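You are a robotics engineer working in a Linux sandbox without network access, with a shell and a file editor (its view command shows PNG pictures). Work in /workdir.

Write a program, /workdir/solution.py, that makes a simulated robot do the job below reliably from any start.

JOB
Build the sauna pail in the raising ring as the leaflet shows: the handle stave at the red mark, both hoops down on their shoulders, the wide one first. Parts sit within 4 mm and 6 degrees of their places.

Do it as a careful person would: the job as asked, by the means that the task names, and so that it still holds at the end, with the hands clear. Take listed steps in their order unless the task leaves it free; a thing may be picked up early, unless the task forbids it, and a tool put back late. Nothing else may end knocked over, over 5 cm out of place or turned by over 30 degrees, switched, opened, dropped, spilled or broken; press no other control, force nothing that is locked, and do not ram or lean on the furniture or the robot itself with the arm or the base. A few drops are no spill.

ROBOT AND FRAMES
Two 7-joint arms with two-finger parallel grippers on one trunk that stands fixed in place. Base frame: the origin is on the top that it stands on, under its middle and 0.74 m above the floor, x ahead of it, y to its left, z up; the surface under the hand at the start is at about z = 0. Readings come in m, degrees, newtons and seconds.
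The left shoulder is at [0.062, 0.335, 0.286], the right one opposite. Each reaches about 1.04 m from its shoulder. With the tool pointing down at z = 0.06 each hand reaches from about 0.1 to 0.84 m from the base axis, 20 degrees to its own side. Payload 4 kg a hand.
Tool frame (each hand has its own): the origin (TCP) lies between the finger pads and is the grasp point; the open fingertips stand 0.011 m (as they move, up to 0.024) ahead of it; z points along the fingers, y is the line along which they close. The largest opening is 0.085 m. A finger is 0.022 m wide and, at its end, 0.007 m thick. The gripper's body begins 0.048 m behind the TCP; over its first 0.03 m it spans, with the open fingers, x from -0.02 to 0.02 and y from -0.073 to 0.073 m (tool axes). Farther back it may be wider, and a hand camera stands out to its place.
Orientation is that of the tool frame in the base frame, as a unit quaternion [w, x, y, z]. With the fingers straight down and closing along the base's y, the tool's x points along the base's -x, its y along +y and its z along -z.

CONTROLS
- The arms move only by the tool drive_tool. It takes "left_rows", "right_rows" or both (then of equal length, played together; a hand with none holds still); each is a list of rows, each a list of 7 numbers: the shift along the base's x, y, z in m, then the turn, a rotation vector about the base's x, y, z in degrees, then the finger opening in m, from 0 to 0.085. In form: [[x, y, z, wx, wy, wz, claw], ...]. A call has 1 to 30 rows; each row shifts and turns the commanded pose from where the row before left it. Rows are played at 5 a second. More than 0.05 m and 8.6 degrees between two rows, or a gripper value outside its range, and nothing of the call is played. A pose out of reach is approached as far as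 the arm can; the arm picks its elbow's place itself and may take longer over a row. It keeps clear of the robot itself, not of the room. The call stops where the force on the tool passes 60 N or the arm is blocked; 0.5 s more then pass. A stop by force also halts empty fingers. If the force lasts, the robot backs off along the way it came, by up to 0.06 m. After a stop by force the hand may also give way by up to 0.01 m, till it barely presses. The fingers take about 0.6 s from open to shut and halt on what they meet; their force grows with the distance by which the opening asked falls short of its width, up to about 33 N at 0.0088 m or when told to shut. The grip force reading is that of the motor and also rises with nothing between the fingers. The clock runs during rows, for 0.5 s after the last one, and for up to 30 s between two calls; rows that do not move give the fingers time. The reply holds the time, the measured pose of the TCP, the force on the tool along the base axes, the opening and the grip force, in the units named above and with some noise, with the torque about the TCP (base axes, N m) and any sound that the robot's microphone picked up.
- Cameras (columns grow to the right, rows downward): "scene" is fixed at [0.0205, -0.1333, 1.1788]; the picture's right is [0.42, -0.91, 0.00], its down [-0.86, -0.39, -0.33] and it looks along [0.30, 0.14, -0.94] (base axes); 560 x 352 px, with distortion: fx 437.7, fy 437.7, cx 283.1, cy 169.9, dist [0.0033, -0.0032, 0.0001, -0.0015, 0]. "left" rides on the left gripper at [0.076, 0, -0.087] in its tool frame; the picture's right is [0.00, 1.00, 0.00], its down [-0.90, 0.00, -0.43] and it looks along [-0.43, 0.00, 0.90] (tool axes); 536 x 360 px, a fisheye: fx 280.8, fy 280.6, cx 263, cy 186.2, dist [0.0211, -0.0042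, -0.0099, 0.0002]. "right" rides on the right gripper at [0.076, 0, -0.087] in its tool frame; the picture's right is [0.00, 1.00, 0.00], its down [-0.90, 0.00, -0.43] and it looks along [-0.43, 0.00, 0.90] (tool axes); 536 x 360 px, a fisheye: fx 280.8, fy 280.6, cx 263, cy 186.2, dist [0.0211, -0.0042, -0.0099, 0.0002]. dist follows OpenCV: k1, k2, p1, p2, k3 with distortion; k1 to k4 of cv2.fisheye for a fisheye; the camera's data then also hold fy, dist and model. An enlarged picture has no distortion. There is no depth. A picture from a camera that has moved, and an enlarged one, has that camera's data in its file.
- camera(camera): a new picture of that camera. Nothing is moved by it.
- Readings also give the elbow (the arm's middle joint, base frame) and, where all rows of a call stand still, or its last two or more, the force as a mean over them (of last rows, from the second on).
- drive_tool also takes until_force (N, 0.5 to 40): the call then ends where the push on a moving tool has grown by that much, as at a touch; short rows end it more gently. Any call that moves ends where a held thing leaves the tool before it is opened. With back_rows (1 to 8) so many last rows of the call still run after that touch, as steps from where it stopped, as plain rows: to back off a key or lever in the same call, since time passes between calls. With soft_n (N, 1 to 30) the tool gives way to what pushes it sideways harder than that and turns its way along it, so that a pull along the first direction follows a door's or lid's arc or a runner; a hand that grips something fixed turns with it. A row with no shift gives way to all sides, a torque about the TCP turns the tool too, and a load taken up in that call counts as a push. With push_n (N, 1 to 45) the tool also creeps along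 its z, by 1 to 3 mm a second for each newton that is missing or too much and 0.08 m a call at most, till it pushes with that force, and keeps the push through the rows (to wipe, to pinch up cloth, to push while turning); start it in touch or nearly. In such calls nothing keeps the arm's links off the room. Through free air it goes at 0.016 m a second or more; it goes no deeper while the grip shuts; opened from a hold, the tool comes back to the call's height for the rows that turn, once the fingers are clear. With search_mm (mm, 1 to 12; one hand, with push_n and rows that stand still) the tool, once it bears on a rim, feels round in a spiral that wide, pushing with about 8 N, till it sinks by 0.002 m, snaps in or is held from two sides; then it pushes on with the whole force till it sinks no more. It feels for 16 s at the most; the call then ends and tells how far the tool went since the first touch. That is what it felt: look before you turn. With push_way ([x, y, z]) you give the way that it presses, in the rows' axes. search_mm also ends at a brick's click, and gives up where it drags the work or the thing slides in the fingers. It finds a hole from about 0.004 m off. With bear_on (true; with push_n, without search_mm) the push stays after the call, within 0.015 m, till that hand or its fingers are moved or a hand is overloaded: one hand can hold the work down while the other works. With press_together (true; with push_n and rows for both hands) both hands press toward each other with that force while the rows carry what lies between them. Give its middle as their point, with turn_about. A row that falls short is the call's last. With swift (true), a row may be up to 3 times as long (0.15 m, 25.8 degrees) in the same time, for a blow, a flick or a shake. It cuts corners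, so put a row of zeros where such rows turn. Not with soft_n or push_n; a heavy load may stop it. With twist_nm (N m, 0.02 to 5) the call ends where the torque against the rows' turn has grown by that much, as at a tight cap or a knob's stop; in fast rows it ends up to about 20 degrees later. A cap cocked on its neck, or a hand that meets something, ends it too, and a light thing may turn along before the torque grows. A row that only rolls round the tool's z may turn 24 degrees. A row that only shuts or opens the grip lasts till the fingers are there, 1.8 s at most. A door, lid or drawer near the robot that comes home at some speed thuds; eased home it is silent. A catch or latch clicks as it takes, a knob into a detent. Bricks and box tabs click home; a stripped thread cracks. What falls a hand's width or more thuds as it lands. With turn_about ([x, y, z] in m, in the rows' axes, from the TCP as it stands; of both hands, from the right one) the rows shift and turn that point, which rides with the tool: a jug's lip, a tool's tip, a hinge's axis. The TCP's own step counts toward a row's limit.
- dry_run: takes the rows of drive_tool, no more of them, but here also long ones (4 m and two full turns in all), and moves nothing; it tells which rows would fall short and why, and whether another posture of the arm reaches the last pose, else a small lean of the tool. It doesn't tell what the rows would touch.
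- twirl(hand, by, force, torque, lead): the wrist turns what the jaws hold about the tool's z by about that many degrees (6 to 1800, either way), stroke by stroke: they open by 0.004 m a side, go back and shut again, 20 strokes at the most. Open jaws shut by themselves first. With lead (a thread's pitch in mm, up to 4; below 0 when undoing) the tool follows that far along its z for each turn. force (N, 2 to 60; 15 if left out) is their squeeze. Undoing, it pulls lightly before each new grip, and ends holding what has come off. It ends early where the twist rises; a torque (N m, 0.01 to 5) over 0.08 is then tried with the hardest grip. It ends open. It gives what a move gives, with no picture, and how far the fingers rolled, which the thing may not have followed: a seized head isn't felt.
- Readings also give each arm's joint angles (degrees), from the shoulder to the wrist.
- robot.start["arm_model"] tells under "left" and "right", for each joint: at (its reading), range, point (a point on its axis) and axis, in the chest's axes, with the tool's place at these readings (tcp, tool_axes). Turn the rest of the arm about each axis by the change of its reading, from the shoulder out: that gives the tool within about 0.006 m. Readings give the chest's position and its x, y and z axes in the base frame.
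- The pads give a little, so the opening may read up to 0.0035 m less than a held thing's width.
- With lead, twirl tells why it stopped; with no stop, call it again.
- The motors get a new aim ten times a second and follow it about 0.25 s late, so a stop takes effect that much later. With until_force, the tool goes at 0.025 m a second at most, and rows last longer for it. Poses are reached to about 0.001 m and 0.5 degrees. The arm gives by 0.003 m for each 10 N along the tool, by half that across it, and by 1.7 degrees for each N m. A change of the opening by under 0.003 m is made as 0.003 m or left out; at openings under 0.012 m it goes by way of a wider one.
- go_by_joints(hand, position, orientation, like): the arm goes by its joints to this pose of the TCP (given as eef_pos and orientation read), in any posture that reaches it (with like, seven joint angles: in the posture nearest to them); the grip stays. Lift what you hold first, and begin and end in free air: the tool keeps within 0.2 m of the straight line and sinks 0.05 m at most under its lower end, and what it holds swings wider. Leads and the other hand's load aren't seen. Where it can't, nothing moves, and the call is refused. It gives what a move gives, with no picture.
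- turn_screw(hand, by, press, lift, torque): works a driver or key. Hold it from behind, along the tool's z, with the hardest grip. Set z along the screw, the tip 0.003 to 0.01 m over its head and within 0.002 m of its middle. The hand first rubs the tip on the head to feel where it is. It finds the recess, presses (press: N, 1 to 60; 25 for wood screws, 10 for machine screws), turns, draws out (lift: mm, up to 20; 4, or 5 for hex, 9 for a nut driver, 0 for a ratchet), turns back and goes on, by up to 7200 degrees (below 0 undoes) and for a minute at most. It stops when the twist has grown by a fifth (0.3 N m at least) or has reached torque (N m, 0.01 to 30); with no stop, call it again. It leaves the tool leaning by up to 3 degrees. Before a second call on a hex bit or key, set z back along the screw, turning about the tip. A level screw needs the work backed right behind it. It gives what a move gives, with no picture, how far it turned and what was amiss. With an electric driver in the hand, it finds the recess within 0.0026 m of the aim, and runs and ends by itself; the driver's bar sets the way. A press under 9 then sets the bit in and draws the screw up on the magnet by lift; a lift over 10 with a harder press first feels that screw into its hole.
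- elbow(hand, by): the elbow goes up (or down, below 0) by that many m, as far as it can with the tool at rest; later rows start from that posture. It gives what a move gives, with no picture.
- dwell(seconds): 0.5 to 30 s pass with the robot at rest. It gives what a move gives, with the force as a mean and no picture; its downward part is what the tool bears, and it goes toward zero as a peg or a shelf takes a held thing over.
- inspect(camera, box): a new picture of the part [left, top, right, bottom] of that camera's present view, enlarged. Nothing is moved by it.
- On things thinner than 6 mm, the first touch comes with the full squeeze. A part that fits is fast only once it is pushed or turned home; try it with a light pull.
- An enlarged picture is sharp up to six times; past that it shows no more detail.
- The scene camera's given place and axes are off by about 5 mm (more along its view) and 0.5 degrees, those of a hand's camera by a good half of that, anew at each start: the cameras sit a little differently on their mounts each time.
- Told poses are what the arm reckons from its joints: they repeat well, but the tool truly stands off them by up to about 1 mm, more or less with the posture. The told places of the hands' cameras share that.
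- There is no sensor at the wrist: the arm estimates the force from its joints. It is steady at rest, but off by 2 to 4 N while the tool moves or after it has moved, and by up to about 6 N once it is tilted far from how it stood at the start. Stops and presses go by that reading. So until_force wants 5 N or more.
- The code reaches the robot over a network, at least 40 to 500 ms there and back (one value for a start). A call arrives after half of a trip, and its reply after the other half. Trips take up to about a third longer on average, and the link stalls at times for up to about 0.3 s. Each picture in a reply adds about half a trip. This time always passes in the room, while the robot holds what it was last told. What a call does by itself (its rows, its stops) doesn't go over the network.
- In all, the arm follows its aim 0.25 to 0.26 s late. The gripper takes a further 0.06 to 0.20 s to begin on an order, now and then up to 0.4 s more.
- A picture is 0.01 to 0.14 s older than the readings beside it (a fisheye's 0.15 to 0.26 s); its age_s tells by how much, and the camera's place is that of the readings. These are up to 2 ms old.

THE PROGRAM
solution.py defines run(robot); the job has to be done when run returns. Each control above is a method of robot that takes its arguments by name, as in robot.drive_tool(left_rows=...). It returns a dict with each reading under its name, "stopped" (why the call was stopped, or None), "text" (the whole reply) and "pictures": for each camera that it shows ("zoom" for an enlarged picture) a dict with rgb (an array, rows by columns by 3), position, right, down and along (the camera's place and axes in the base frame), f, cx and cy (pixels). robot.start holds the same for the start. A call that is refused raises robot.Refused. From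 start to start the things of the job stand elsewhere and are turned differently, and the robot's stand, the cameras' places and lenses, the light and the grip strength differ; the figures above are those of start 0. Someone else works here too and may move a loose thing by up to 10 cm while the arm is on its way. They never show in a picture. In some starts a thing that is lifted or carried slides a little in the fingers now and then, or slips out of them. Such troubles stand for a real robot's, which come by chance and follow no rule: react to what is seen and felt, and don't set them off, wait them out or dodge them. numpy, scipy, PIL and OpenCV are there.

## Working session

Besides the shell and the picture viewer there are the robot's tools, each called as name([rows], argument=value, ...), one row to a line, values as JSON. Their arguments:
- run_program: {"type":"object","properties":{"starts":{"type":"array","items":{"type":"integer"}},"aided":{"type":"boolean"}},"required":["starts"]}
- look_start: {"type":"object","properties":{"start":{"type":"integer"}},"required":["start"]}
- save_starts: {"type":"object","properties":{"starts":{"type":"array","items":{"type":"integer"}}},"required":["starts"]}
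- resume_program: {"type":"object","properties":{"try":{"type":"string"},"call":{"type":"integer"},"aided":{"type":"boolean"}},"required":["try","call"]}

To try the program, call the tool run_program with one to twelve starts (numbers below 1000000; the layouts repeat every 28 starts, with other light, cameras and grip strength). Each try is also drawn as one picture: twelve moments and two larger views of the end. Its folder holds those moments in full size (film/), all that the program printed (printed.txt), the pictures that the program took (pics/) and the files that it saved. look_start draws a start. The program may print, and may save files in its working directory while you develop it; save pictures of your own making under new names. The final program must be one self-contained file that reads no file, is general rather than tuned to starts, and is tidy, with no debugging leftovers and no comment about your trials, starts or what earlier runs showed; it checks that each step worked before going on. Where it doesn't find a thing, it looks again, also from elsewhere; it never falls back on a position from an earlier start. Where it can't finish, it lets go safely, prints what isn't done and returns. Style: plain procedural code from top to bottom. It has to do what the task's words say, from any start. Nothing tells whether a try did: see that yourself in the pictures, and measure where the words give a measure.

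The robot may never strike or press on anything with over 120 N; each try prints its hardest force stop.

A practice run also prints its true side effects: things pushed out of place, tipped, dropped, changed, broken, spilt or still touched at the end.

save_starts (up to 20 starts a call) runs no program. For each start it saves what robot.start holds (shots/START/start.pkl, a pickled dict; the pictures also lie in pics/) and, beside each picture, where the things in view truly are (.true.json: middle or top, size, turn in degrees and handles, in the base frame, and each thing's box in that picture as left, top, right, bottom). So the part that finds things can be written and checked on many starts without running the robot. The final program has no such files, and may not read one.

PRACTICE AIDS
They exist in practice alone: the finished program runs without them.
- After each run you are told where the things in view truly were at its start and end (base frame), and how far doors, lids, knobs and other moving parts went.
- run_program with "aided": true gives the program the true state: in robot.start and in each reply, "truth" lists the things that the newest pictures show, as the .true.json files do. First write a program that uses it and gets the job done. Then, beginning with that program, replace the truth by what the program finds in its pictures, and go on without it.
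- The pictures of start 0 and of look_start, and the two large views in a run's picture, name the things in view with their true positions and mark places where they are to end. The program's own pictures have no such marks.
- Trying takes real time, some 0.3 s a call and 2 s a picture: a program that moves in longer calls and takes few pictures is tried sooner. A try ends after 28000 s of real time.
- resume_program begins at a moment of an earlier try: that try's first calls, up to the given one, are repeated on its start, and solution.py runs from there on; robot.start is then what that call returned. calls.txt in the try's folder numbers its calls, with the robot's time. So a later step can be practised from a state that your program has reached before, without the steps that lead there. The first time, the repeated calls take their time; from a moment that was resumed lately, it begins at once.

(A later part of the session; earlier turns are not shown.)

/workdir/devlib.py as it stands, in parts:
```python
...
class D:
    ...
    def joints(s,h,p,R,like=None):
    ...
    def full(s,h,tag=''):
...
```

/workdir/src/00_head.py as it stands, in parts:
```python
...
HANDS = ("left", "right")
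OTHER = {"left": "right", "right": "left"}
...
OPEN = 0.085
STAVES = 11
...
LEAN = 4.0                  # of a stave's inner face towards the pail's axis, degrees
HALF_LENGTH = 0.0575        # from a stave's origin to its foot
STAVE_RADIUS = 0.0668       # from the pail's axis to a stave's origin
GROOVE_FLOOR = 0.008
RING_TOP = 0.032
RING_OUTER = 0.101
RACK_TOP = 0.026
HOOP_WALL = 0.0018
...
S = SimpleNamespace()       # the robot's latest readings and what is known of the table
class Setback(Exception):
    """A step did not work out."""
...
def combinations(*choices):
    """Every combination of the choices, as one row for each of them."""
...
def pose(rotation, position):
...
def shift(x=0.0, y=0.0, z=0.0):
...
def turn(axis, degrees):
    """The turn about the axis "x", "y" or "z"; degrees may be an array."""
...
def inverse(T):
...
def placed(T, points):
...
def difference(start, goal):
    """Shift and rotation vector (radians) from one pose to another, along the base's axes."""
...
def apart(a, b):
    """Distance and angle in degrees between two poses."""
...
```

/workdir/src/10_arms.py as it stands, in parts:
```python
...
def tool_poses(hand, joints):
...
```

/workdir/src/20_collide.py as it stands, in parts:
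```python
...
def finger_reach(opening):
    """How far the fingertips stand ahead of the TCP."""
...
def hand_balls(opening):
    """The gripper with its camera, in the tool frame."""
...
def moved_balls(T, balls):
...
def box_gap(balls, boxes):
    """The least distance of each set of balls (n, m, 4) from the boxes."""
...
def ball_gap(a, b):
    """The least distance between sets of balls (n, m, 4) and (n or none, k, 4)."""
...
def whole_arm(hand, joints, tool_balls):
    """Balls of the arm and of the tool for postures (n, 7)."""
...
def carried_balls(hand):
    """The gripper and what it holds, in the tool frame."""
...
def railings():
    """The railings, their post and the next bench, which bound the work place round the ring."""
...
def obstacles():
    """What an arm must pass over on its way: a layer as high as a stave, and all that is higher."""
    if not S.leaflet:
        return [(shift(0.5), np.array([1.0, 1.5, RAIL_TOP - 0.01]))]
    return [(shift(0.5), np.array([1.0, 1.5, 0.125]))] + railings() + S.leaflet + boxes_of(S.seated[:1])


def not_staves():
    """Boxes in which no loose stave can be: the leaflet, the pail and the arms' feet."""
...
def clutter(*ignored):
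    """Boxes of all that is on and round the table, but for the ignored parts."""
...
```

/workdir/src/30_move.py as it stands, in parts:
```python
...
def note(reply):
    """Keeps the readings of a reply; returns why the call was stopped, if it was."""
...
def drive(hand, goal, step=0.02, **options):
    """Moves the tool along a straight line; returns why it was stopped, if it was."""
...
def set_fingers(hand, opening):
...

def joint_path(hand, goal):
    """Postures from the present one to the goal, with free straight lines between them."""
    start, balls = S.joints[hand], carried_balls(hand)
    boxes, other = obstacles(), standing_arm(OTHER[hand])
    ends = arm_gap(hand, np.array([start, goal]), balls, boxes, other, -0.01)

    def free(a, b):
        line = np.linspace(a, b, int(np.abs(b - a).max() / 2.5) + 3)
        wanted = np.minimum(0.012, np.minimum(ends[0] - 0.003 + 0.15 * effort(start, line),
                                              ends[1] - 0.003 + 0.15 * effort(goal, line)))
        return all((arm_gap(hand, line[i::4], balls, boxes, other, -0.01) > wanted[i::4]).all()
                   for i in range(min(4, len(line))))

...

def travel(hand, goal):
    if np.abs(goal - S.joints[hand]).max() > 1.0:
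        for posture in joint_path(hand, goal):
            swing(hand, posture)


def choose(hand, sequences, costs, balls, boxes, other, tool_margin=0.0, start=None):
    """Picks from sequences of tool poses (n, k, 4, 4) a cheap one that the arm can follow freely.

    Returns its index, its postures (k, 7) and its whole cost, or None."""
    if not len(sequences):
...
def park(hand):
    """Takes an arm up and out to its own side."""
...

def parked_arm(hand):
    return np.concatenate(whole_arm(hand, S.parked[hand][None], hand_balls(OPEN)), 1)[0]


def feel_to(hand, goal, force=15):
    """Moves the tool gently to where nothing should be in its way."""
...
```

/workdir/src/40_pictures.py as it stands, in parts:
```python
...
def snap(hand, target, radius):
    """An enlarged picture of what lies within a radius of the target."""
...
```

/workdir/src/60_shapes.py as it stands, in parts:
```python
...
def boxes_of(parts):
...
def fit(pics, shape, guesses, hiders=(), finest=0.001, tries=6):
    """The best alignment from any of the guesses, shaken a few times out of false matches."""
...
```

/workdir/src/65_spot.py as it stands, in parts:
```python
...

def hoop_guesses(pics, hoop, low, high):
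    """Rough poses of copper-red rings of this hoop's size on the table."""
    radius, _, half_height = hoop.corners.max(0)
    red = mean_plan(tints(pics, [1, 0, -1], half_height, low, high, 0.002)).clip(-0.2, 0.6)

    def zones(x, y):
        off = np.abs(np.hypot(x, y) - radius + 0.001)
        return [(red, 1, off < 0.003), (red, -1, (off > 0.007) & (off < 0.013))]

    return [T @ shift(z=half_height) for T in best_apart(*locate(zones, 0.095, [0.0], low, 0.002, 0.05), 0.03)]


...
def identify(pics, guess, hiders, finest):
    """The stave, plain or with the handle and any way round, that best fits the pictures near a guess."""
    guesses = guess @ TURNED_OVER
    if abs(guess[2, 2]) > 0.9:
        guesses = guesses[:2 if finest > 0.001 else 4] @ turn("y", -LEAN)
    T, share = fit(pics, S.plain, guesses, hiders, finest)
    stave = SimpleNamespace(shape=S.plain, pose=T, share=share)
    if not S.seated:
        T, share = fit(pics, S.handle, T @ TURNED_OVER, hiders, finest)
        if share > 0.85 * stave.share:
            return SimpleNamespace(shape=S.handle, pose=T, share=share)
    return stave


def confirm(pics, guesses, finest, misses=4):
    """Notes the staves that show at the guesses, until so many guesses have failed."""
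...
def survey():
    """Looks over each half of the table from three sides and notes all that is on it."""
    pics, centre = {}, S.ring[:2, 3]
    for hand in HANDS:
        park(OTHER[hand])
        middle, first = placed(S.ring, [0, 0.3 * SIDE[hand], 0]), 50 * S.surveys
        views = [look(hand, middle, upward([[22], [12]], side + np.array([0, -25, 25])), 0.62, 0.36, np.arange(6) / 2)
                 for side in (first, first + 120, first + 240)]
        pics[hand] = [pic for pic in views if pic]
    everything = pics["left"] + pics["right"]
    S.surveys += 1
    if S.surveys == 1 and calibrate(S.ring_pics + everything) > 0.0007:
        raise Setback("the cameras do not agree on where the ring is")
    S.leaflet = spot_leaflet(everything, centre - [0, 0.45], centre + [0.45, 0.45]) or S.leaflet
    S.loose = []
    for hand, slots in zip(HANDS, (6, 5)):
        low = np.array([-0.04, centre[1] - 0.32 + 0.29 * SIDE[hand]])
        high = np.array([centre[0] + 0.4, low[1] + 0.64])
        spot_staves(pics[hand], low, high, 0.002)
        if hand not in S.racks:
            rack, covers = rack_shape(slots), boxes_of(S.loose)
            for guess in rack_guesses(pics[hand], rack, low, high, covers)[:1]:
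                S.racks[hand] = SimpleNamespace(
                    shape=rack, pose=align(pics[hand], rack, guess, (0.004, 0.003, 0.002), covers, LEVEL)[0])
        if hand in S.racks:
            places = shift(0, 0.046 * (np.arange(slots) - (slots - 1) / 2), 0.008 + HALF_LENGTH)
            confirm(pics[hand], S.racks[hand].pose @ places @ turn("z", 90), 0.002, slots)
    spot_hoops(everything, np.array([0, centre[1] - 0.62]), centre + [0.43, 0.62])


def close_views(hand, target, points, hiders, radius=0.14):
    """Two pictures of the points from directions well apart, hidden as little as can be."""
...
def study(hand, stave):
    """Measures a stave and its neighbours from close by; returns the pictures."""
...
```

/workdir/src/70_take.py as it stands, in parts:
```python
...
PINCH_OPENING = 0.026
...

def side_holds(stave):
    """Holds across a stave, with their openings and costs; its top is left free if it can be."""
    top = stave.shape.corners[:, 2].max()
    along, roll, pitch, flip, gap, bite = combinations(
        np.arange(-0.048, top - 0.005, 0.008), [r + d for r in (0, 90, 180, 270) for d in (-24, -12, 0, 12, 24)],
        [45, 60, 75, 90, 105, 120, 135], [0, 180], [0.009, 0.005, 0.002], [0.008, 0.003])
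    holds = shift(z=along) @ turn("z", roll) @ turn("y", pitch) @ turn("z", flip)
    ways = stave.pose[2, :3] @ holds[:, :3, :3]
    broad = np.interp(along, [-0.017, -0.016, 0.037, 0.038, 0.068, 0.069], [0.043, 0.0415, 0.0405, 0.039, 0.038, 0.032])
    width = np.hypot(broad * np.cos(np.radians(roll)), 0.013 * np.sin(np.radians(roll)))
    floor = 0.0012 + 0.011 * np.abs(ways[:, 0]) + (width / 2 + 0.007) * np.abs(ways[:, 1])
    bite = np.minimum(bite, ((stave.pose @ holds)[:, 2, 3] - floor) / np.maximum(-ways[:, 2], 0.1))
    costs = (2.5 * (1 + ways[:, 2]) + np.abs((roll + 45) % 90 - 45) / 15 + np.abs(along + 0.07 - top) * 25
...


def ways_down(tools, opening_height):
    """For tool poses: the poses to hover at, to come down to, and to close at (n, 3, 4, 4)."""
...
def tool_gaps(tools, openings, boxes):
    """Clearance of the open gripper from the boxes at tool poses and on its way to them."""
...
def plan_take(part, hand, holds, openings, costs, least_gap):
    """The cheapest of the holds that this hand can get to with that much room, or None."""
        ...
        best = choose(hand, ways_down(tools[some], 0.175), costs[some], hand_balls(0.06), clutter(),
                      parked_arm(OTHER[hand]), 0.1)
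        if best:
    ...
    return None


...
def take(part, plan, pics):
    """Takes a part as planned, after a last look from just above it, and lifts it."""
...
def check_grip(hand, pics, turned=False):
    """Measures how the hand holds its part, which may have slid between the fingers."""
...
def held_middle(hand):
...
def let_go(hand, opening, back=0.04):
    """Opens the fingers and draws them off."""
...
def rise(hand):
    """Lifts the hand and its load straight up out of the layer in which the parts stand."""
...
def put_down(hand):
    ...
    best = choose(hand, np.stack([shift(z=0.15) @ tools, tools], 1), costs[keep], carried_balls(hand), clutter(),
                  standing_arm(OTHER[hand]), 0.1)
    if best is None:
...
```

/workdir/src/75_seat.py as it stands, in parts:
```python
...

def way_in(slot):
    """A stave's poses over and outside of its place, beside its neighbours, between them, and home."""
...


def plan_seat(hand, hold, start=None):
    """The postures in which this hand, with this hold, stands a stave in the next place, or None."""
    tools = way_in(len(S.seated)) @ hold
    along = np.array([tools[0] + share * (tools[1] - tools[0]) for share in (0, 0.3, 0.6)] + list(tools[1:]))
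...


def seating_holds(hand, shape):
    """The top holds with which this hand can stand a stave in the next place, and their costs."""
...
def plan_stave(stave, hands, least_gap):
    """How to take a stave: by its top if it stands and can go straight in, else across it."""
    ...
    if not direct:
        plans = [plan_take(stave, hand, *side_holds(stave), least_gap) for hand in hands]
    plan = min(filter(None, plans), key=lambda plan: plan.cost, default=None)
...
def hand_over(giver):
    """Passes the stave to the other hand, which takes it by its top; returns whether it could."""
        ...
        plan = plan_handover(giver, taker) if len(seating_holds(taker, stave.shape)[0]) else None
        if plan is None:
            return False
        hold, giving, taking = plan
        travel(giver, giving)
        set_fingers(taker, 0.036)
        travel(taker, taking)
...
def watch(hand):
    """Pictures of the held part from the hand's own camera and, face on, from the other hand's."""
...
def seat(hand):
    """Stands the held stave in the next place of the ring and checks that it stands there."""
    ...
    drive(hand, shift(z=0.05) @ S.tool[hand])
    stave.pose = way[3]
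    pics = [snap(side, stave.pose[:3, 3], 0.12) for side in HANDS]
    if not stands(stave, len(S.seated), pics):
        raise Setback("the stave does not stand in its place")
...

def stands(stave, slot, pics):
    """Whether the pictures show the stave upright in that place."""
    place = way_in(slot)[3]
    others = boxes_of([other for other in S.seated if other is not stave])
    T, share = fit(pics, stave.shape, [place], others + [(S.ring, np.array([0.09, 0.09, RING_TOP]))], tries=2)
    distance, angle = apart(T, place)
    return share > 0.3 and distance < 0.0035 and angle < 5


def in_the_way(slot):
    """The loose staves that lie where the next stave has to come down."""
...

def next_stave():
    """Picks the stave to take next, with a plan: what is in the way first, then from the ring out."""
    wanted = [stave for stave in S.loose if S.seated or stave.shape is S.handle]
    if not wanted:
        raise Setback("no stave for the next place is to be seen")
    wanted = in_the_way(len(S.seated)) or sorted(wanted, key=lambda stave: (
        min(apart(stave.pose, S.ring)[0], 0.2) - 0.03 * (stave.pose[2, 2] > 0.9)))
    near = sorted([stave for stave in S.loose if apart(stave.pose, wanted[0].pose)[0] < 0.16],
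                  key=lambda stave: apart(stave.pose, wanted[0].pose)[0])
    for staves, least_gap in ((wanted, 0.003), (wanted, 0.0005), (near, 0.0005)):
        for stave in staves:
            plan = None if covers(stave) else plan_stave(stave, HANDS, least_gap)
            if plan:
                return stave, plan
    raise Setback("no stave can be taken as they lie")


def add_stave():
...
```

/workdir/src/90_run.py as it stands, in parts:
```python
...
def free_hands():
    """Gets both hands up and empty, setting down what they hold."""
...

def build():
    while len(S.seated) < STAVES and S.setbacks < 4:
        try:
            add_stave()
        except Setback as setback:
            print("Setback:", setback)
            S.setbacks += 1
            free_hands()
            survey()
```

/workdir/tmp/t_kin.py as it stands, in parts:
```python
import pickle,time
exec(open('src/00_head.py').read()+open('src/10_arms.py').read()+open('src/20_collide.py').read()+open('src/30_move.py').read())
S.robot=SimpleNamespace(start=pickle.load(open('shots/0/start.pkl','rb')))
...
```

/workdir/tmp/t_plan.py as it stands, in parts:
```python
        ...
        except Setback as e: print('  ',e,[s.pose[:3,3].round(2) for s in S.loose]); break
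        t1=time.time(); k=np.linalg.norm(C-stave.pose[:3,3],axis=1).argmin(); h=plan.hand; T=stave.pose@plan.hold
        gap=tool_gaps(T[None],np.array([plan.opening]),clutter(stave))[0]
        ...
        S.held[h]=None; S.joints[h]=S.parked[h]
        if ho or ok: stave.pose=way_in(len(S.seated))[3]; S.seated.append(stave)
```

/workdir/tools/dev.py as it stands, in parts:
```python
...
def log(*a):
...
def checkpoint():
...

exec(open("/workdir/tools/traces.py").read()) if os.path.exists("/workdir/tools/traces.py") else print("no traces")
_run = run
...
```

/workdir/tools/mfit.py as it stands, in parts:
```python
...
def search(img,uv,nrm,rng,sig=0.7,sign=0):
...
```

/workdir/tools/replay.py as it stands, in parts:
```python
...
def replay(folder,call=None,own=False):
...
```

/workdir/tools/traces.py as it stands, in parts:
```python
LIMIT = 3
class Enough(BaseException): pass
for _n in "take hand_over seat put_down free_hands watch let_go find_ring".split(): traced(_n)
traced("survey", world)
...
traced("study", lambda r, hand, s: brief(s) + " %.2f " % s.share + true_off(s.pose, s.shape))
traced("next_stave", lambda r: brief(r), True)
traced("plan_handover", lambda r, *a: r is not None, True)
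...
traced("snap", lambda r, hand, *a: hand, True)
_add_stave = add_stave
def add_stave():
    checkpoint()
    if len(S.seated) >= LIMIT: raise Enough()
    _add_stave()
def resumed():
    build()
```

```bash
cd /workdir && cat > tools/sub.py <<'EOF'
import re
def sub(f,a,b):
    f='/workdir/src/'+f if '/' not in f else f
    s=open(f).read(); assert s.count(a)>=1,(f,a); open(f,'w').write(s.replace(a,b))
def redef(f,name,new):
    """replace top-level function `name` (or append if absent); new='' deletes"""
    f='/workdir/src/'+f; s=open(f).read()
    m=re.search(r'^def %s\(.*?(?=^def |^# ---|^[A-Z_]+ = |\Z)'%name,s,re.S|re.M)
    new=new.strip('\n')+'\n\n\n' if new else ''
    s=s[:m.start()]+new+s[m.end():] if m else s.rstrip('\n')+'\n\n\n'+new
    open(f,'w').write(s)
EOF
python3 - <<'EOF'
exec(open('/workdir/tools/sub.py').read())
sub('00_head.py','GROOVE_FLOOR = 0.008','GROOVE_FLOOR = 0.012\nPAIL_TOP = GROOVE_FLOOR + 2 * HALF_LENGTH\nSHOULDERS = (0.030, 0.084)  # above a stave\'s foot')
sub('00_head.py','RACK_TOP = 0.026','RACK_FLOOR = 0.008\nRACK_TOP = 0.026')
redef('20_collide.py','standing_arm','''
def arm_at(hand, joints, tool_balls):
    """Balls of an arm and its tool in one posture, with a margin for the other arm to keep."""
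    return np.concatenate(whole_arm(hand, joints[None], tool_balls), 1)[0] + [0, 0, 0, 0.01]


def standing_arm(hand):
    return arm_at(hand, S.joints[hand], carried_balls(hand))
''')
sub('20_collide.py','''    return [(shift(0.5), np.array([1.0, 1.5, 0.125]))] + railings() + S.leaflet + boxes_of(S.seated[:1])''',
'''    handle = [stave for stave in S.loose + S.seated if stave.shape is S.handle]
    return [(shift(0.5), np.array([1.0, 1.5, PAIL_TOP]))] + railings() + S.leaflet + boxes_of(handle)''')
sub('30_move.py','''def joint_path(hand, goal):
    """Postures from the present one to the goal, with free straight lines between them."""''','''def joint_path(hand, goal, roundabout):
    """Postures from the present one to the goal, with free straight lines between them."""''')
sub('30_move.py','''    def free(a, b):
''','''    def free(a, b):
        if roundabout and a is start and b is goal:
            return False
''')
redef('30_move.py','swing','''
def swing(hand, goal, splits=2):
    """Goes straight to a posture, in halves if need be; returns whether the robot took the way."""
    line = tool_poses(hand, np.linspace(S.joints[hand], goal, 13) - S.zeros[hand])
    track, halfway = line[:, :3, 3], (S.joints[hand] + goal) / 2
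    stray = np.linalg.norm(track - np.linspace(track[0], track[-1], 13), axis=1).max()
    if stray > 0.12 or track[:, 2].min() < min(track[0, 2], track[-1, 2]) - 0.03:
        return swing(hand, halfway, splits) and swing(hand, goal, splits)
    x, y, z, w = Rotation.from_matrix(line[-1, :3, :3]).as_quat().tolist()
    try:
        reply = S.robot.go_by_joints(hand=hand, position=track[-1].tolist(),
                                     orientation=[w, x, y, z], like=(goal - S.zeros[hand]).tolist())
    except S.robot.Refused:
        return splits > 0 and swing(hand, halfway, splits - 1) and swing(hand, goal, splits - 1)
    stopped = note(reply)
    if stopped:
        raise Setback(f"the {hand} arm was stopped: {stopped}")
    return True
''')
redef('30_move.py','travel','''
def travel(hand, goal):
    """Takes an arm to a posture by a free way, and by another one if the robot refuses that."""
    for attempt in range(5):
        if np.abs(goal - S.joints[hand]).max() < 1.0:
            return
        if all(swing(hand, posture) for posture in joint_path(hand, goal, attempt > 0)):
            return
    raise Setback(f"the {hand} arm refuses every way")
''')
redef('30_move.py','parked_arm','''
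def parked_arm(hand):
    return arm_at(hand, S.parked[hand], hand_balls(OPEN))
''')
sub('65_spot.py','    if not S.seated:\n        T, share = fit','    if next_slot() == 0:\n        T, share = fit')
sub('65_spot.py','''            places = shift(0, 0.046 * (np.arange(slots) - (slots - 1) / 2), 0.008 + HALF_LENGTH)
            confirm(pics[hand], S.racks[hand].pose @ places @ turn("z", 90), 0.002, slots)
''','''            confirm(pics[hand], rack_places(S.racks[hand]), 0.002, slots)
''')
sub('65_spot.py','shape=rack, pose=align','shape=rack, slots=slots, pose=align')
sub('65_spot.py','def hoop_guesses','''def rack_places(rack):
    """The poses of staves that stand upright in the rack's slots."""
    along = 0.046 * (np.arange(rack.slots) - (rack.slots - 1) / 2)
    return rack.pose @ shift(0, along, RACK_FLOOR + HALF_LENGTH) @ turn("z", 90)


def hoop_guesses''')
redef('70_take.py','side_holds','''
def side_holds(stave, pinches):
    """Holds across a stave, with their openings and costs; cheap ones leave room for a pinch."""
    top = stave.shape.corners[:, 2].max()
    along, roll, pitch, flip, gap, bite = combinations(
        np.arange(-0.048, top - 0.005, 0.008), [r + d for r in (0, 90, 180, 270) for d in (-24, -12, 0, 12, 24)],
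        [45, 60, 75, 90, 105, 120, 135], [0, 180], [0.009, 0.005, 0.002], [0.008, 0.003])
    holds = shift(z=along) @ turn("z", roll) @ turn("y", pitch) @ turn("z", flip)
    ways = stave.pose[2, :3] @ holds[:, :3, :3]
    broad = np.interp(along, [-0.017, -0.016, 0.037, 0.038, 0.068, 0.069], [0.043, 0.0415, 0.0405, 0.039, 0.038, 0.032])
    width = np.hypot(broad * np.cos(np.radians(roll)), 0.013 * np.sin(np.radians(roll)))
    floor = 0.0012 + 0.011 * np.abs(ways[:, 0]) + (width / 2 + 0.007) * np.abs(ways[:, 1])
    bite = np.minimum(bite, ((stave.pose @ holds)[:, 2, 3] - floor) / np.maximum(-ways[:, 2], 0.1))
    costs = (2.5 * (1 + ways[:, 2]) + np.abs((roll + 45) % 90 - 45) / 15 + np.abs(along + 0.07 - top) * 25
             + 0.5 * np.maximum(0, 0.005 - bite) / 0.002 + 0.001 / gap + 3 * (along > top - 0.048))
    keep = (ways[:, 2] < -0.55) & (bite > -0.002)
    holds = (holds @ shift(z=bite - finger_reach(width)))[keep]
    bulk = hand_balls(0.04)[hand_balls(0.04)[:, 3] > 0.01]
    room = np.zeros(len(holds))
    for pinch in pinches:
        room = np.maximum(room, ball_gap(moved_balls(holds, bulk), moved_balls(pinch, bulk)))
    return holds, (width + 2 * gap)[keep].round(3), costs[keep] + 150 * np.maximum(0, 0.025 - room)
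''')
redef('70_take.py','covers','''
def lies_over(upper, lower):
    lifted = moved_balls(shift(z=np.arange(0.008, 0.06, 0.008)) @ lower.pose, lower.shape.balls - [0, 0, 0, 0.003])
    return box_gap(lifted, boxes_of([upper])).min() < 0


def covered(part):
    """Whether a loose part lies over this one; of two that seem to cross, the lower one is covered."""
    return any(lies_over(other, part) and (other.pose[2, 3] > part.pose[2, 3] or not lies_over(part, other))
               for other in S.loose + S.hoops[S.hoops_on:] if other is not part and other.pose is not None)
''')
redef('70_take.py','put_down','''
def resting_places(part, hold):
    """Poses on the table or in a rack at which a part that is held so could be set down."""
    if part.shape in (S.plain, S.handle):
        if hold[2, 2] < -0.8:
            places = [rack_places(rack) @ turn("z", angle) for rack in S.racks.values() for angle in (0, 180)]
            return np.reshape(np.concatenate(places), (-1, 4, 4)) @ turn("y", -LEAN), clutter(*S.racks.values())
        rest = min([turn(axis, angle) for axis in "xy" for angle in (90, -90)], key=lambda T: (T @ hold)[2, 2])
    else:
        rest = np.eye(4)
    tips = moved_balls(rest @ hold, hand_balls(0.04))
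    lowest = min(placed(rest, part.shape.corners)[:, 2].min(), (tips[:, 2] - tips[:, 3]).min())
    x, y, angle = combinations(np.arange(-0.16, 0.33, 0.03), np.arange(-0.52, 0.53, 0.04), np.arange(0, 360, 30))
    return S.ring @ shift(x, y, -lowest) @ turn("z", angle) @ rest, clutter()


def put_down(hand):
    """Sets the held part down where it has room."""
    part, hold = S.held[hand], inverse(S.held[hand].grip)
    places, boxes = resting_places(part, hold)
    room = box_gap(moved_balls(places, part.shape.balls), boxes)
    keep = np.flatnonzero((room > 0.012) & (places[:, 0, 3] > 0.14))
    opening = min(S.width[hand] + 0.018, OPEN)
    keep = keep[tool_gaps(places[keep] @ hold, np.full(len(keep), opening), clutter()) > 0.006]
    costs = 60 * np.maximum(0, 0.035 - room) + 2 * np.linalg.norm(places[:, :2, 3] - S.tool[hand][:2, 3], axis=1)
    keep = keep[np.argsort(costs[keep])[:300]]
    tools = places[keep] @ hold
    park(OTHER[hand])
    best = choose(hand, np.stack([shift(z=0.15) @ tools, tools], 1), costs[keep], hand_balls(opening), clutter(),
                  standing_arm(OTHER[hand]), 0.1)
    if best is None:
        raise Setback("there is no free place to put a part down")
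    travel(hand, best[1][0])
    drive(hand, tools[best[0]], 0.005, until_force=7)
    part.pose = S.tool[hand] @ part.grip
    let_go(hand, opening)
    rise(hand)


def plan_drag(stave, hand):
    """How this hand can slide a lying stave, under its fingertips, to where there is room round it."""
    angle, length = combinations(np.arange(0, 360, 15.0), np.arange(0.02, 0.13, 0.015))
    ways = placed(turn("z", angle), [1, 0, 0]) * length[:, None]
    boxes, balls = clutter(stave), stave.shape.balls
    gaps = np.array([box_gap(moved_balls(shift(*(share * ways).T) @ stave.pose, balls), boxes)
                     for share in np.linspace(0, 1, 7)])
    waist = moved_balls(shift(*ways.T) @ stave.pose, balls[np.abs(balls[:, 2] + 0.01) < 0.02])
    free = ((gaps.min(0) > np.minimum(gaps[0], 0.004) - 0.002) & (box_gap(waist, boxes) > 0.02)
            & (waist[:, :, 0].min(1) > 0.1) & (gaps[-1] > 0.002))
    side, tilt, roll = combinations(np.arange(0, 360, 45), [0, 15, 30], np.arange(0, 360, 45))
    top = placed(stave.pose, balls[:, :3]).mean(0) + [0, 0, 0.005]
    tools = (shift(*top) @ turn("z", side) @ turn("y", 180 + tilt) @ turn("z", roll)
             @ shift(z=-finger_reach(0) - 0.009 * np.sin(np.radians(tilt))))
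    for way in ways[free][np.argsort(length[free])][:6]:
        clear = np.min([tool_gaps(shift(*(share * way)) @ tools, np.zeros(len(tools)), boxes)
                        for share in (0, 0.5, 1)], 0) > 0.002
        sequences = np.concatenate([ways_down(tools[clear], 0.175), shift(*way) @ tools[clear, None]], 1)
        best = choose(hand, sequences, tilt[clear] / 15, hand_balls(0), clutter(), parked_arm(OTHER[hand]), 0.1)
        if best:
            return SimpleNamespace(hand=hand, tools=sequences[best[0]], posture=best[1][0], way=way, cost=best[2])
    return None


def drag(stave, plan):
    hand = plan.hand
    park(OTHER[hand])
    travel(hand, plan.posture)
    set_fingers(hand, 0.0)
    feel_to(hand, plan.tools[1])
    drive(hand, shift(z=-0.006) @ plan.tools[2], 0.003, until_force=6)
    drive(hand, shift(*plan.way) @ S.tool[hand], 0.004, push_n=7, push_way=[0, 0, -1])
    stave.pose = shift(*plan.way) @ stave.pose
    feel_to(hand, S.tool[hand] @ shift(z=-0.035), 25)
    rise(hand)
''')
f='75_seat.py'
sub(f,'def way_in(slot):','''def next_slot():
    """The first empty place, counted anticlockwise from the red mark; None if the ring is full."""
    return min(set(range(STAVES)) - {stave.slot for stave in S.seated}, default=None)


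def way_in(slot):''')
sub(f,'way_in(len(S.seated))','way_in(next_slot())')
sub(f,"plans = [plan_take(stave, hand, *side_holds(stave), least_gap) for hand in hands]",
 "plans = [plan_take(stave, hand, *side_holds(stave, seating_holds(OTHER[hand], stave.shape)[0]), least_gap)\n                 for hand in hands]")
sub(f,'''    stave.pose = way[3]
''','''    stave.pose, stave.slot = way[3], next_slot()
''')
sub(f,'stands(stave, len(S.seated), pics)','stands(stave, pics)')
sub(f,'def stands(stave, slot, pics):','def stands(stave, pics):')
sub(f,'upright in that place."""\n    place = way_in(slot)[3]','upright in its place."""\n    place = stave.pose')
sub(f,'''    distance, angle = apart(T, place)
    return share''','''    distance, angle = apart(T, place)
    log("stands", stave.slot, "%.2f" % share, (difference(np.eye(4), inverse(place) @ T) * [1000, 1000, 1000, 57, 57, 57]).round(1))
    return share''')
redef(f,'next_stave','''
def next_stave():
    """Picks the stave to take next, with a plan: what is in the way first, then from the ring out."""
    wanted = [stave for stave in S.loose if (stave.shape is S.handle) == (next_slot() == 0)]
    if not wanted:
        raise Setback("no stave for the next place is to be seen")
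    wanted = in_the_way(next_slot()) or sorted(wanted, key=lambda stave: (
        min(apart(stave.pose, S.ring)[0], 0.2) - 0.03 * (stave.pose[2, 2] > 0.9)))
    near = sorted([stave for stave in S.loose if apart(stave.pose, wanted[0].pose)[0] < 0.16],
                  key=lambda stave: apart(stave.pose, wanted[0].pose)[0])
    for staves, least_gap in ((wanted, 0.003), (wanted, 0.001), (near, 0.001)):
        for stave in staves:
            plan = None if covered(stave) else plan_stave(stave, HANDS, least_gap)
            if plan:
                return stave, plan
    return min(near, key=covered), None
''')
redef(f,'add_stave','''
def add_stave():
    """Stands one more stave in the ring, or else moves one to where it is better taken."""
    stave, plan = next_stave()
    hand = plan.hand if plan else HANDS[int(stave.pose[1, 3] < 0)]
    pics = study(hand, stave)
    if covered(stave):
        return
    plan = plan_stave(stave, [hand], 0.0005) or plan_stave(stave, [OTHER[hand]], 0.0005)
    if plan is None:
        plan = plan_drag(stave, hand) or plan_drag(stave, OTHER[hand])
        if plan is None:
            raise Setback("a stave can be neither taken nor slid out")
        drag(stave, plan)
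        return
    hand = plan.hand
    take(stave, plan, pics)
    if S.width[hand] < 0.004:
        raise Setback(f"the {hand} hand came up empty")
    check_grip(hand, [snap(hand, held_middle(hand), 0.1)])
    fits = (stave.shape is S.handle) == (next_slot() == 0) and not in_the_way(next_slot())
    if fits and plan.direct:
        seat(hand)
    elif fits and hand_over(hand):
        seat(OTHER[hand])
    else:
        put_down(hand)
        S.loose.append(stave)
''')
open('/workdir/src/80_hoops.py','w').write('''# ---------------------------------------------------------------- putting the hoops on

def wall_holds(shape):
    """Holds that pinch a hoop's wall from above."""
    radius, _, half_height = shape.corners.max(0)
    angle, flip = combinations(np.arange(0, 360, 15), [90, -90])
    return (turn("z", angle) @ shift(radius - 0.0013, 0, half_height - 0.008) @ turn("x", 180) @ turn("z", flip)
            @ shift(z=-finger_reach(0.002)))


def take_hoop(hoop):
    """Measures a hoop from close by and lifts it by its wall; returns the hand that holds it."""
    hand = HANDS[int(hoop.pose[1, 3] < 0)]
    park(OTHER[hand])
    hiders = not_staves() + boxes_of(S.loose)
    pics = close_views(hand, hoop.pose[:3, 3], placed(hoop.pose, hoop.shape.balls[:, :3]), hiders)
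    hoop.pose, share = fit(pics, hoop.shape, [hoop.pose], hiders)
    log("hoop share", share)
    if share < 0.3:
        raise Setback("a hoop is not where it was seen")
    holds = wall_holds(hoop.shape)
    for hand in (hand, OTHER[hand]):
        plan = plan_take(hoop, hand, holds, np.full(len(holds), PINCH_OPENING), np.zeros(len(holds)), 0.003)
        if plan:
            take(hoop, plan, pics)
            check_grip(hand, [snap(hand, held_middle(hand), 0.1)])
            return hand
    raise Setback("a hoop cannot be taken as it lies")


def way_over(hoop, angles):
    """Tool poses (n, 3, 4, 4) with the hoop over the handle, over the staves, and round their tops."""
    tips = placed(inverse(hoop.grip), [0, 0, finger_reach(0.002)])[2]
    return (S.ring @ turn("z", angles)[:, None] @ shift(z=PAIL_TOP + np.array([0.1, 0.022, 0.002 - tips]))
            @ inverse(hoop.grip))


def slip_over(hand):
    """Lowers the held hoop over the handle and the staves' tops, and lets it slide down them."""
    hoop, angles = S.held[hand], np.arange(0.0, 360.0, 15.0)
    tools = way_over(hoop, angles)
    handle = boxes_of([stave for stave in S.seated if stave.slot == 0])
    gaps = tool_gaps(tools[:, 2], np.full(len(tools), PINCH_OPENING), handle + S.leaflet)
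    park(OTHER[hand])
    best = choose(hand, tools, 100 * np.maximum(0, 0.04 - gaps), hand_balls(PINCH_OPENING), clutter(),
                  standing_arm(OTHER[hand]), 0.1)
    if best is None:
        raise Setback("the hand finds no way to lower the hoop")
    travel(hand, best[1][0])
    check_grip(hand, watch(hand))
    for goal in way_over(hoop, angles[best[:1],])[0]:
        feel_to(hand, goal, 7)
    let_go(hand, 0.016)
    drive(hand, shift(z=0.07) @ S.tool[hand])


def add_hoop():
    hoop = S.hoops[S.hoops_on]
    if hoop.pose is None:
        raise Setback("the next hoop is not to be seen")
    hand = take_hoop(hoop)
    slip_over(hand)
    hoop.pose = S.ring @ shift(z=GROOVE_FLOOR + SHOULDERS[S.hoops_on] + hoop.shape.corners[:, 2].max())
    S.hoops_on += 1
    for side in HANDS:
        snap(side, hoop.pose[:3, 3], 0.12)
''')
redef('90_run.py','build','''
def build():
    while S.hoops_on < 2 and S.setbacks < 5:
        try:
            add_hoop() if next_slot() is None else add_stave()
        except Setback as setback:
            print("Setback:", setback)
            S.setbacks += 1
            free_hands()
            survey()
''')
sub('90_run.py','''                park(OTHER[hand])
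                put_down''','''                put_down''')
s=open('/workdir/tools/traces.py').read()
s=s.replace('LIMIT = 3','LIMIT = 12').replace('"take hand_over','"take drag take_hoop slip_over hand_over')
s+='''_add_hoop = add_hoop
def add_hoop():
    checkpoint(); _add_hoop()
'''
open('/workdir/tools/traces.py','w').write(s)
s=open('/workdir/tmp/t_plan.py').read()
s=s.replace("        t1=time.time();","""        if plan is None:
            pl=[plan_drag(stave,h) for h in HANDS]; print('   DRAG',stave.pose[:3,3].round(3),[p and (p.way.round(3),round(p.cost,1)) for p in pl],'%.1f'%(time.time()-t0))
            if not any(pl): break
            stave.pose=shift(*(pl[0] or pl[1]).way)@stave.pose; continue
        t1=time.time();""").replace("stave.pose=way_in(len(S.seated))[3];","stave.slot=next_slot(); stave.pose=way_in(stave.slot)[3];")
open('/workdir/tmp/t_plan.py','w').write(s)
EOF
echo "def log(*a): pass" >> tools/offline.py; rm data/*.world; (OMP_NUM_THREADS=1 python3 tmp/t_plan.py 0 > tmp/p0.txt 2>&1 & OMP_NUM_THREADS=1 python3 tmp/t_plan.py 1 > tmp/p1.txt 2>&1; wait); cat tmp/p0.txt tmp/p1.txt | cut -c1-130 | grep -v " OK "; grep -h OK tmp/p0.txt | head -24
```

```text
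0 11 [array([0.002, 0.   ]), array([ 0.001, -0.001])]
2 11 [array([0., 0.]), array([-0.001, -0.001])]
5 11 [array([0.001, 0.   ]), array([-0.001,  0.   ])]
   DRAG [ 0.228 -0.435  0.006] [(array([-0.019,  0.005,  0.   ]), np.float64(3.1)), (array([-0.019,  0.005,  0.   ]), np.float64(3
9 11 [array([ 0.001, -0.   ]), array([-0.002, -0.001])]
12 11 [array([-0.,  0.]), array([-0.,  0.])]
1 11 [array([ 0., -0.]), array([-0.   , -0.002])]
   slot 4 #1 l s=-0.011 tilt 45 gap 18.4 cost 3.7 NO HANDOVER 3.0+0.3s
4 11 [array([-0.001,  0.   ]), array([-0.002,  0.001])]
7 11 [array([ 0.   , -0.001]), array([-0.002, -0.002])]
10 11 [array([-0.002, -0.001]), array([-0.001, -0.001])]
13 10 [array([-0.001, -0.001]), array([-0.002, -0.001])]
   slot 4 #1 l s=-0.034 tilt 28 gap 20.0 cost 5.7 NO HANDOVER 1.6+0.3s
   DRAG [0.208 0.317 0.007] [(array([-0.065,  0.   ,  0.   ]), np.float64(4.7)), None] 4.1
   DRAG [0.143 0.317 0.007] [(array([0.  , 0.02, 0.  ]), np.float64(5.3)), None] 9.2
   slot 9 #5 l s=0.017 tilt 31 gap 7.3 cost 10.3 NO HANDOVER 2.1+0.3s
   slot 0 #0 r s=0.040 tilt 7 gap 20.0 cost 7.2 OK 0.9+0.3s
   slot 1 #5 l s=-0.048 tilt 15 gap 3.7 cost 4.2 OK 0.8+0.2s
   slot 2 #2 l direct tilt 11 gap 13.4 cost 0.9 OK 0.6+0.0s
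   slot 3 #1 l direct tilt 11 gap 20.0 cost 0.7 OK 0.7+0.0s
   slot 4 #3 l direct tilt 11 gap 20.0 cost 0.9 OK 0.8+0.0s
   slot 5 #7 r direct tilt 3 gap 20.0 cost 1.5 OK 0.7+0.0s
   slot 6 #6 r s=-0.016 tilt 5 gap 20.0 cost 1.1 OK 1.7+0.4s
   slot 7 #4 l s=-0.016 tilt 8 gap 20.0 cost 1.7 OK 2.4+0.4s
   slot 8 #10 r s=-0.016 tilt 4 gap 20.0 cost -0.5 OK 1.2+0.4s
   slot 9 #9 r s=-0.015 tilt 26 gap 5.1 cost 0.7 OK 2.2+0.3s
   slot 10 #8 r s=-0.016 tilt 15 gap 20.0 cost 0.6 OK 1.9+0.2s
   slot 0 #0 l s=0.064 tilt 4 gap 12.8 cost -0.5 OK 1.1+0.3s
   slot 1 #5 l direct tilt 11 gap 20.0 cost 3.3 OK 0.4+0.0s
   slot 2 #2 l direct tilt 11 gap 20.0 cost -0.1 OK 0.6+0.0s
   slot 3 #4 r s=0.048 tilt 3 gap 11.7 cost 8.3 OK 1.1+0.4s
   slot 4 #7 r s=-0.024 tilt 16 gap 6.5 cost 3.1 OK 1.8+0.4s
   slot 5 #1 l s=-0.010 tilt 7 gap 9.5 cost -0.7 OK 2.5+0.4s
   slot 6 #3 l s=-0.008 tilt 14 gap 8.9 cost 2.3 OK 1.3+0.4s
   slot 7 #10 l s=-0.008 tilt 17 gap 20.0 cost 3.5 OK 1.5+0.4s
   slot 8 #9 r s=-0.024 tilt 14 gap 16.0 cost 2.3 OK 1.3+0.4s
   slot 9 #8 r s=-0.010 tilt 10 gap 6.8 cost 1.4 OK 2.2+0.3s
   slot 10 #6 r s=-0.008 tilt 6 gap 16.8 cost 1.8 OK 1.0+0.2s
   slot 0 #0 l s=0.064 tilt 2 gap 20.0 cost 1.2 OK 1.3+0.3s
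   slot 1 #5 r s=-0.018 tilt 15 gap 10.8 cost 1.6 OK 2.2+0.2s
```

```bash
cd /workdir
tools/mk.sh dev
```

```text
1848 lines
```

run_program(starts=[0,2,5,9], aided=true)

```text
start 0: the program ran to its end; ended at 1671 s after 604 calls; force stops 0; side effects: none; picture: runs/009_start0/film.png
truly, at the start (base frame, m): handle stave middle [0.209, 0.355, 0.005], turned 124.0 degrees; pail stave middle [0.335, 0.296, 0.066], turned 90.0 degrees; pail stave middle [0.335, 0.25, 0.066], turned 90.0 degrees; pail stave middle [0.335, 0.204, 0.066], turned 90.0 degrees; pail stave middle [0.453, 0.126, 0.007], turned 80.0 degrees; pail stave middle [0.42, 0.076, 0.007], turned -11.0 degrees; pail stave middle [0.43, -0.219, 0.007], turned 34.0 degrees; pail stave middle [0.335, -0.301, 0.066], turned -90.0 degrees; pail stave middle [0.423, -0.349, 0.007], turned -12.0 degrees; pail stave middle [0.427, -0.383, 0.019], turned -143.0 degrees; pail stave middle [0.38, -0.502, 0.007], turned -66.0 degrees; wide hoop middle [0.516, 0.27, 0.011], turned 8.0 degrees; narrow hoop middle [0.563, -0.423, 0.007], turned 91.0 degrees; leaflet middle [0.649, -0.06, 0.133], turned -90.0 degrees
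truly, at the end (base frame, m): handle stave middle [0.386, -0.06, 0.106], turned 0.0 degrees; pail stave middle [0.255, -0.078, 0.07], turned -164.0 degrees; pail stave middle [0.275, -0.111, 0.07], turned -131.0 degrees; pail stave middle [0.348, 0.002, 0.07], turned 66.0 degrees; pail stave middle [0.255, -0.041, 0.07], turned 163.0 degrees; pail stave middle [0.377, -0.024, 0.07], turned 32.0 degrees; pail stave middle [0.276, -0.009, 0.07], turned 131.0 degrees; pail stave middle [0.31, 0.007, 0.07], turned 98.0 degrees; pail stave middle [0.376, -0.097, 0.07], turned -33.0 degrees; pail stave middle [0.348, -0.121, 0.07], turned -65.0 degrees; pail stave middle [0.31, -0.126, 0.07], turned -98.0 degrees; wide hoop middle [0.32, -0.06, 0.053], turned -14.0 degrees; narrow hoop middle [0.322, -0.058, 0.119], turned -145.0 degrees; leaflet middle [0.649, -0.06, 0.133], turned -90.0 degrees
Setback: the stave cannot go in as it is held
Setback: the stave cannot go in as it is held
Setback: a stave is not where it was seen
seated 11 hoops 2 setbacks 3 clock 1669.2 calls 603

start 2: the program ran to its end; ended at 1418 s after 506 calls; force stops 0; side effects: none; picture: runs/009_start2/film.png
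truly, at the start (base frame, m): handle stave middle [0.37, 0.655, 0.005], turned 60.0 degrees; pail stave middle [0.379, 0.552, 0.027], turned 0.0 degrees; pail stave middle [0.335, 0.45, 0.066], turned 90.0 degrees; pail stave middle [0.25, 0.412, 0.007], turned 17.0 degrees; pail stave middle [0.272, 0.325, 0.007], turned 123.0 degrees; pail stave middle [0.335, 0.312, 0.066], turned 90.0 degrees; pail stave middle [0.266, -0.004, 0.007], turned 142.0 degrees; pail stave middle [0.171, 0.008, 0.006], turned -110.0 degrees; pail stave middle [0.263, -0.065, 0.013], turned -90.0 degrees; pail stave middle [0.241, -0.266, 0.007], turned 72.0 degrees; pail stave middle [0.141, -0.198, 0.007], turned 0.0 degrees; wide hoop middle [0.525, 0.475, 0.011], turned 101.0 degrees; narrow hoop middle [0.515, -0.229, 0.007], turned -165.0 degrees; leaflet middle [0.602, 0.128, 0.133], turned -88.0 degrees
truly, at the end (base frame, m): handle stave middle [0.385, 0.14, 0.106], turned 0.0 degrees; pail stave middle [0.275, 0.191, 0.07], turned 131.0 degrees; pail stave middle [0.311, 0.207, 0.07], turned 97.0 degrees; pail stave middle [0.348, 0.201, 0.07], turned 64.0 degrees; pail stave middle [0.255, 0.159, 0.07], turned 163.0 degrees; pail stave middle [0.256, 0.12, 0.07], turned -164.0 degrees; pail stave middle [0.266, -0.004, 0.007], turned 142.0 degrees; pail stave middle [0.377, 0.177, 0.07], turned 33.0 degrees; pail stave middle [0.263, -0.065, 0.013], turned -90.0 degrees; pail stave middle [0.288, -0.227, 0.026], turned 9.0 degrees; pail stave middle [0.141, -0.198, 0.007], turned 0.0 degrees; wide hoop middle [0.525, 0.475, 0.011], turned 101.0 degrees; narrow hoop middle [0.515, -0.229, 0.007], turned -165.0 degrees
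Setback: the stave cannot go in as it is held
Setback: the stave cannot go in as it is held
Setback: the right arm was stopped: stopped (right hand): the held thing left the tool; the commanded pose is now the measured one
Setback: the right hand was stopped while lifting
Setback: a stave is not where it was seen
seated 7 hoops 0 setbacks 5 clock 1417.4 calls 502

start 5: the program ran to its end; ended at 1970 s after 713 calls; force stops 0; side effects: none; picture: runs/009_start5/film.png
truly, at the start (base frame, m): handle stave middle [0.299, 0.393, 0.005], turned -156.0 degrees; pail stave middle [0.085, 0.176, 0.006], turned 4.0 degrees; pail stave middle [0.356, 0.144, 0.006], turned -79.0 degrees; pail stave middle [0.223, 0.168, 0.023], turned -179.0 degrees; pail stave middle [0.191, 0.081, 0.007], turned 66.0 degrees; pail stave middle [0.246, -0.007, 0.034], turned 98.0 degrees; pail stave middle [0.408, -0.233, 0.007], turned 107.0 degrees; pail stave middle [0.263, -0.296, 0.032], turned -147.0 degrees; pail stave middle [0.285, -0.397, 0.066], turned -90.0 degrees; pail stave middle [0.228, -0.435, 0.007], turned -136.0 degrees; pail stave middle [0.378, -0.556, 0.007], turned 49.0 degrees; wide hoop middle [0.451, 0.22, 0.011], turned -113.0 degrees; narrow hoop middle [0.438, -0.418, 0.007], turned -96.0 degrees; leaflet middle [0.599, -0.11, 0.133], turned -90.0 degrees
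truly, at the end (base frame, m): handle stave middle [0.336, -0.111, 0.106], turned -2.0 degrees; pail stave middle [0.225, -0.16, 0.07], turned -131.0 degrees; pail stave middle [0.436, -0.228, 0.019], turned -6.0 degrees; pail stave middle [0.205, -0.128, 0.07], turned -164.0 degrees; pail stave middle [0.206, -0.089, 0.07], turned 162.0 degrees; pail stave middle [0.328, -0.075, 0.07], turned 31.0 degrees; pail stave middle [0.263, -0.043, 0.07], turned 96.0 degrees; pail stave middle [0.228, -0.057, 0.07], turned 128.0 degrees; pail stave middle [0.3, -0.049, 0.07], turned 63.0 degrees; pail stave middle [0.298, -0.171, 0.07], turned -65.0 degrees; pail stave middle [0.26, -0.177, 0.07], turned -98.0 degrees; wide hoop middle [0.451, 0.22, 0.011], turned -113.0 degrees; narrow hoop middle [0.438, -0.418, 0.007], turned -96.0 degrees
Setback: the stave does not go down into the groove
Setback: the stave does not stand in its place
Setback: a part was moved while the hand came for it
Setback: the stave does not go down into the groove
Setback: no stave for the next place is to be seen
seated 10 hoops 0 setbacks 5 clock 1969.9 calls 712

start 9: the program ran to its end; ended at 1770 s after 668 calls; force stops 0; side effects: none; picture: runs/009_start9/film.png
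truly, at the start (base frame, m): handle stave middle [0.214, 0.315, 0.005], turned 112.0 degrees; pail stave middle [0.335, 0.296, 0.066], turned 90.0 degrees; pail stave middle [0.411, 0.327, 0.006], turned -107.0 degrees; pail stave middle [0.335, 0.204, 0.066], turned 90.0 degrees; pail stave middle [0.389, 0.182, 0.058], turned 143.0 degrees; pail stave middle [0.312, 0.069, 0.006], turned -3.0 degrees; pail stave middle [0.158, -0.133, 0.007], turned -93.0 degrees; pail stave middle [0.255, -0.281, 0.007], turned 62.0 degrees; pail stave middle [0.335, -0.347, 0.066], turned -90.0 degrees; pail stave middle [0.239, -0.367, 0.007], turned 17.0 degrees; pail stave middle [0.223, -0.506, 0.007], turned -132.0 degrees; wide hoop middle [0.536, 0.3, 0.011], turned 17.0 degrees; narrow hoop middle [0.496, -0.355, 0.007], turned -92.0 degrees; leaflet middle [0.566, -0.044, 0.133], turned -87.0 degrees
truly, at the end (base frame, m): handle stave middle [0.386, -0.059, 0.106], turned 1.0 degrees; pail stave middle [0.31, 0.006, 0.07], turned 98.0 degrees; pail stave middle [0.256, -0.078, 0.07], turned -164.0 degrees; pail stave middle [0.348, 0.001, 0.07], turned 65.0 degrees; pail stave middle [0.276, -0.009, 0.07], turned 130.0 degrees; pail stave middle [0.376, -0.023, 0.07], turned 33.0 degrees; pail stave middle [0.256, -0.041, 0.07], turned 164.0 degrees; pail stave middle [0.31, -0.127, 0.07], turned -98.0 degrees; pail stave middle [0.377, -0.095, 0.07], turned -32.0 degrees; pail stave middle [0.276, -0.11, 0.07], turned -131.0 degrees; pail stave middle [0.347, -0.121, 0.07], turned -66.0 degrees; wide hoop middle [0.32, -0.06, 0.053], turned -168.0 degrees; narrow hoop middle [0.319, -0.06, 0.103], turned -90.0 degrees; leaflet middle [0.566, -0.044, 0.133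], turned -87.0 degrees
Setback: the stave cannot go in as it is held
Setback: the stave cannot go in as it is held
Setback: the left hand met something on its way: stopped in row 8 (left hand): the held thing left the tool; the commanded pose is now the measured one
seated 11 hoops 2 setbacks 3 clock 1769.4 calls 664
```

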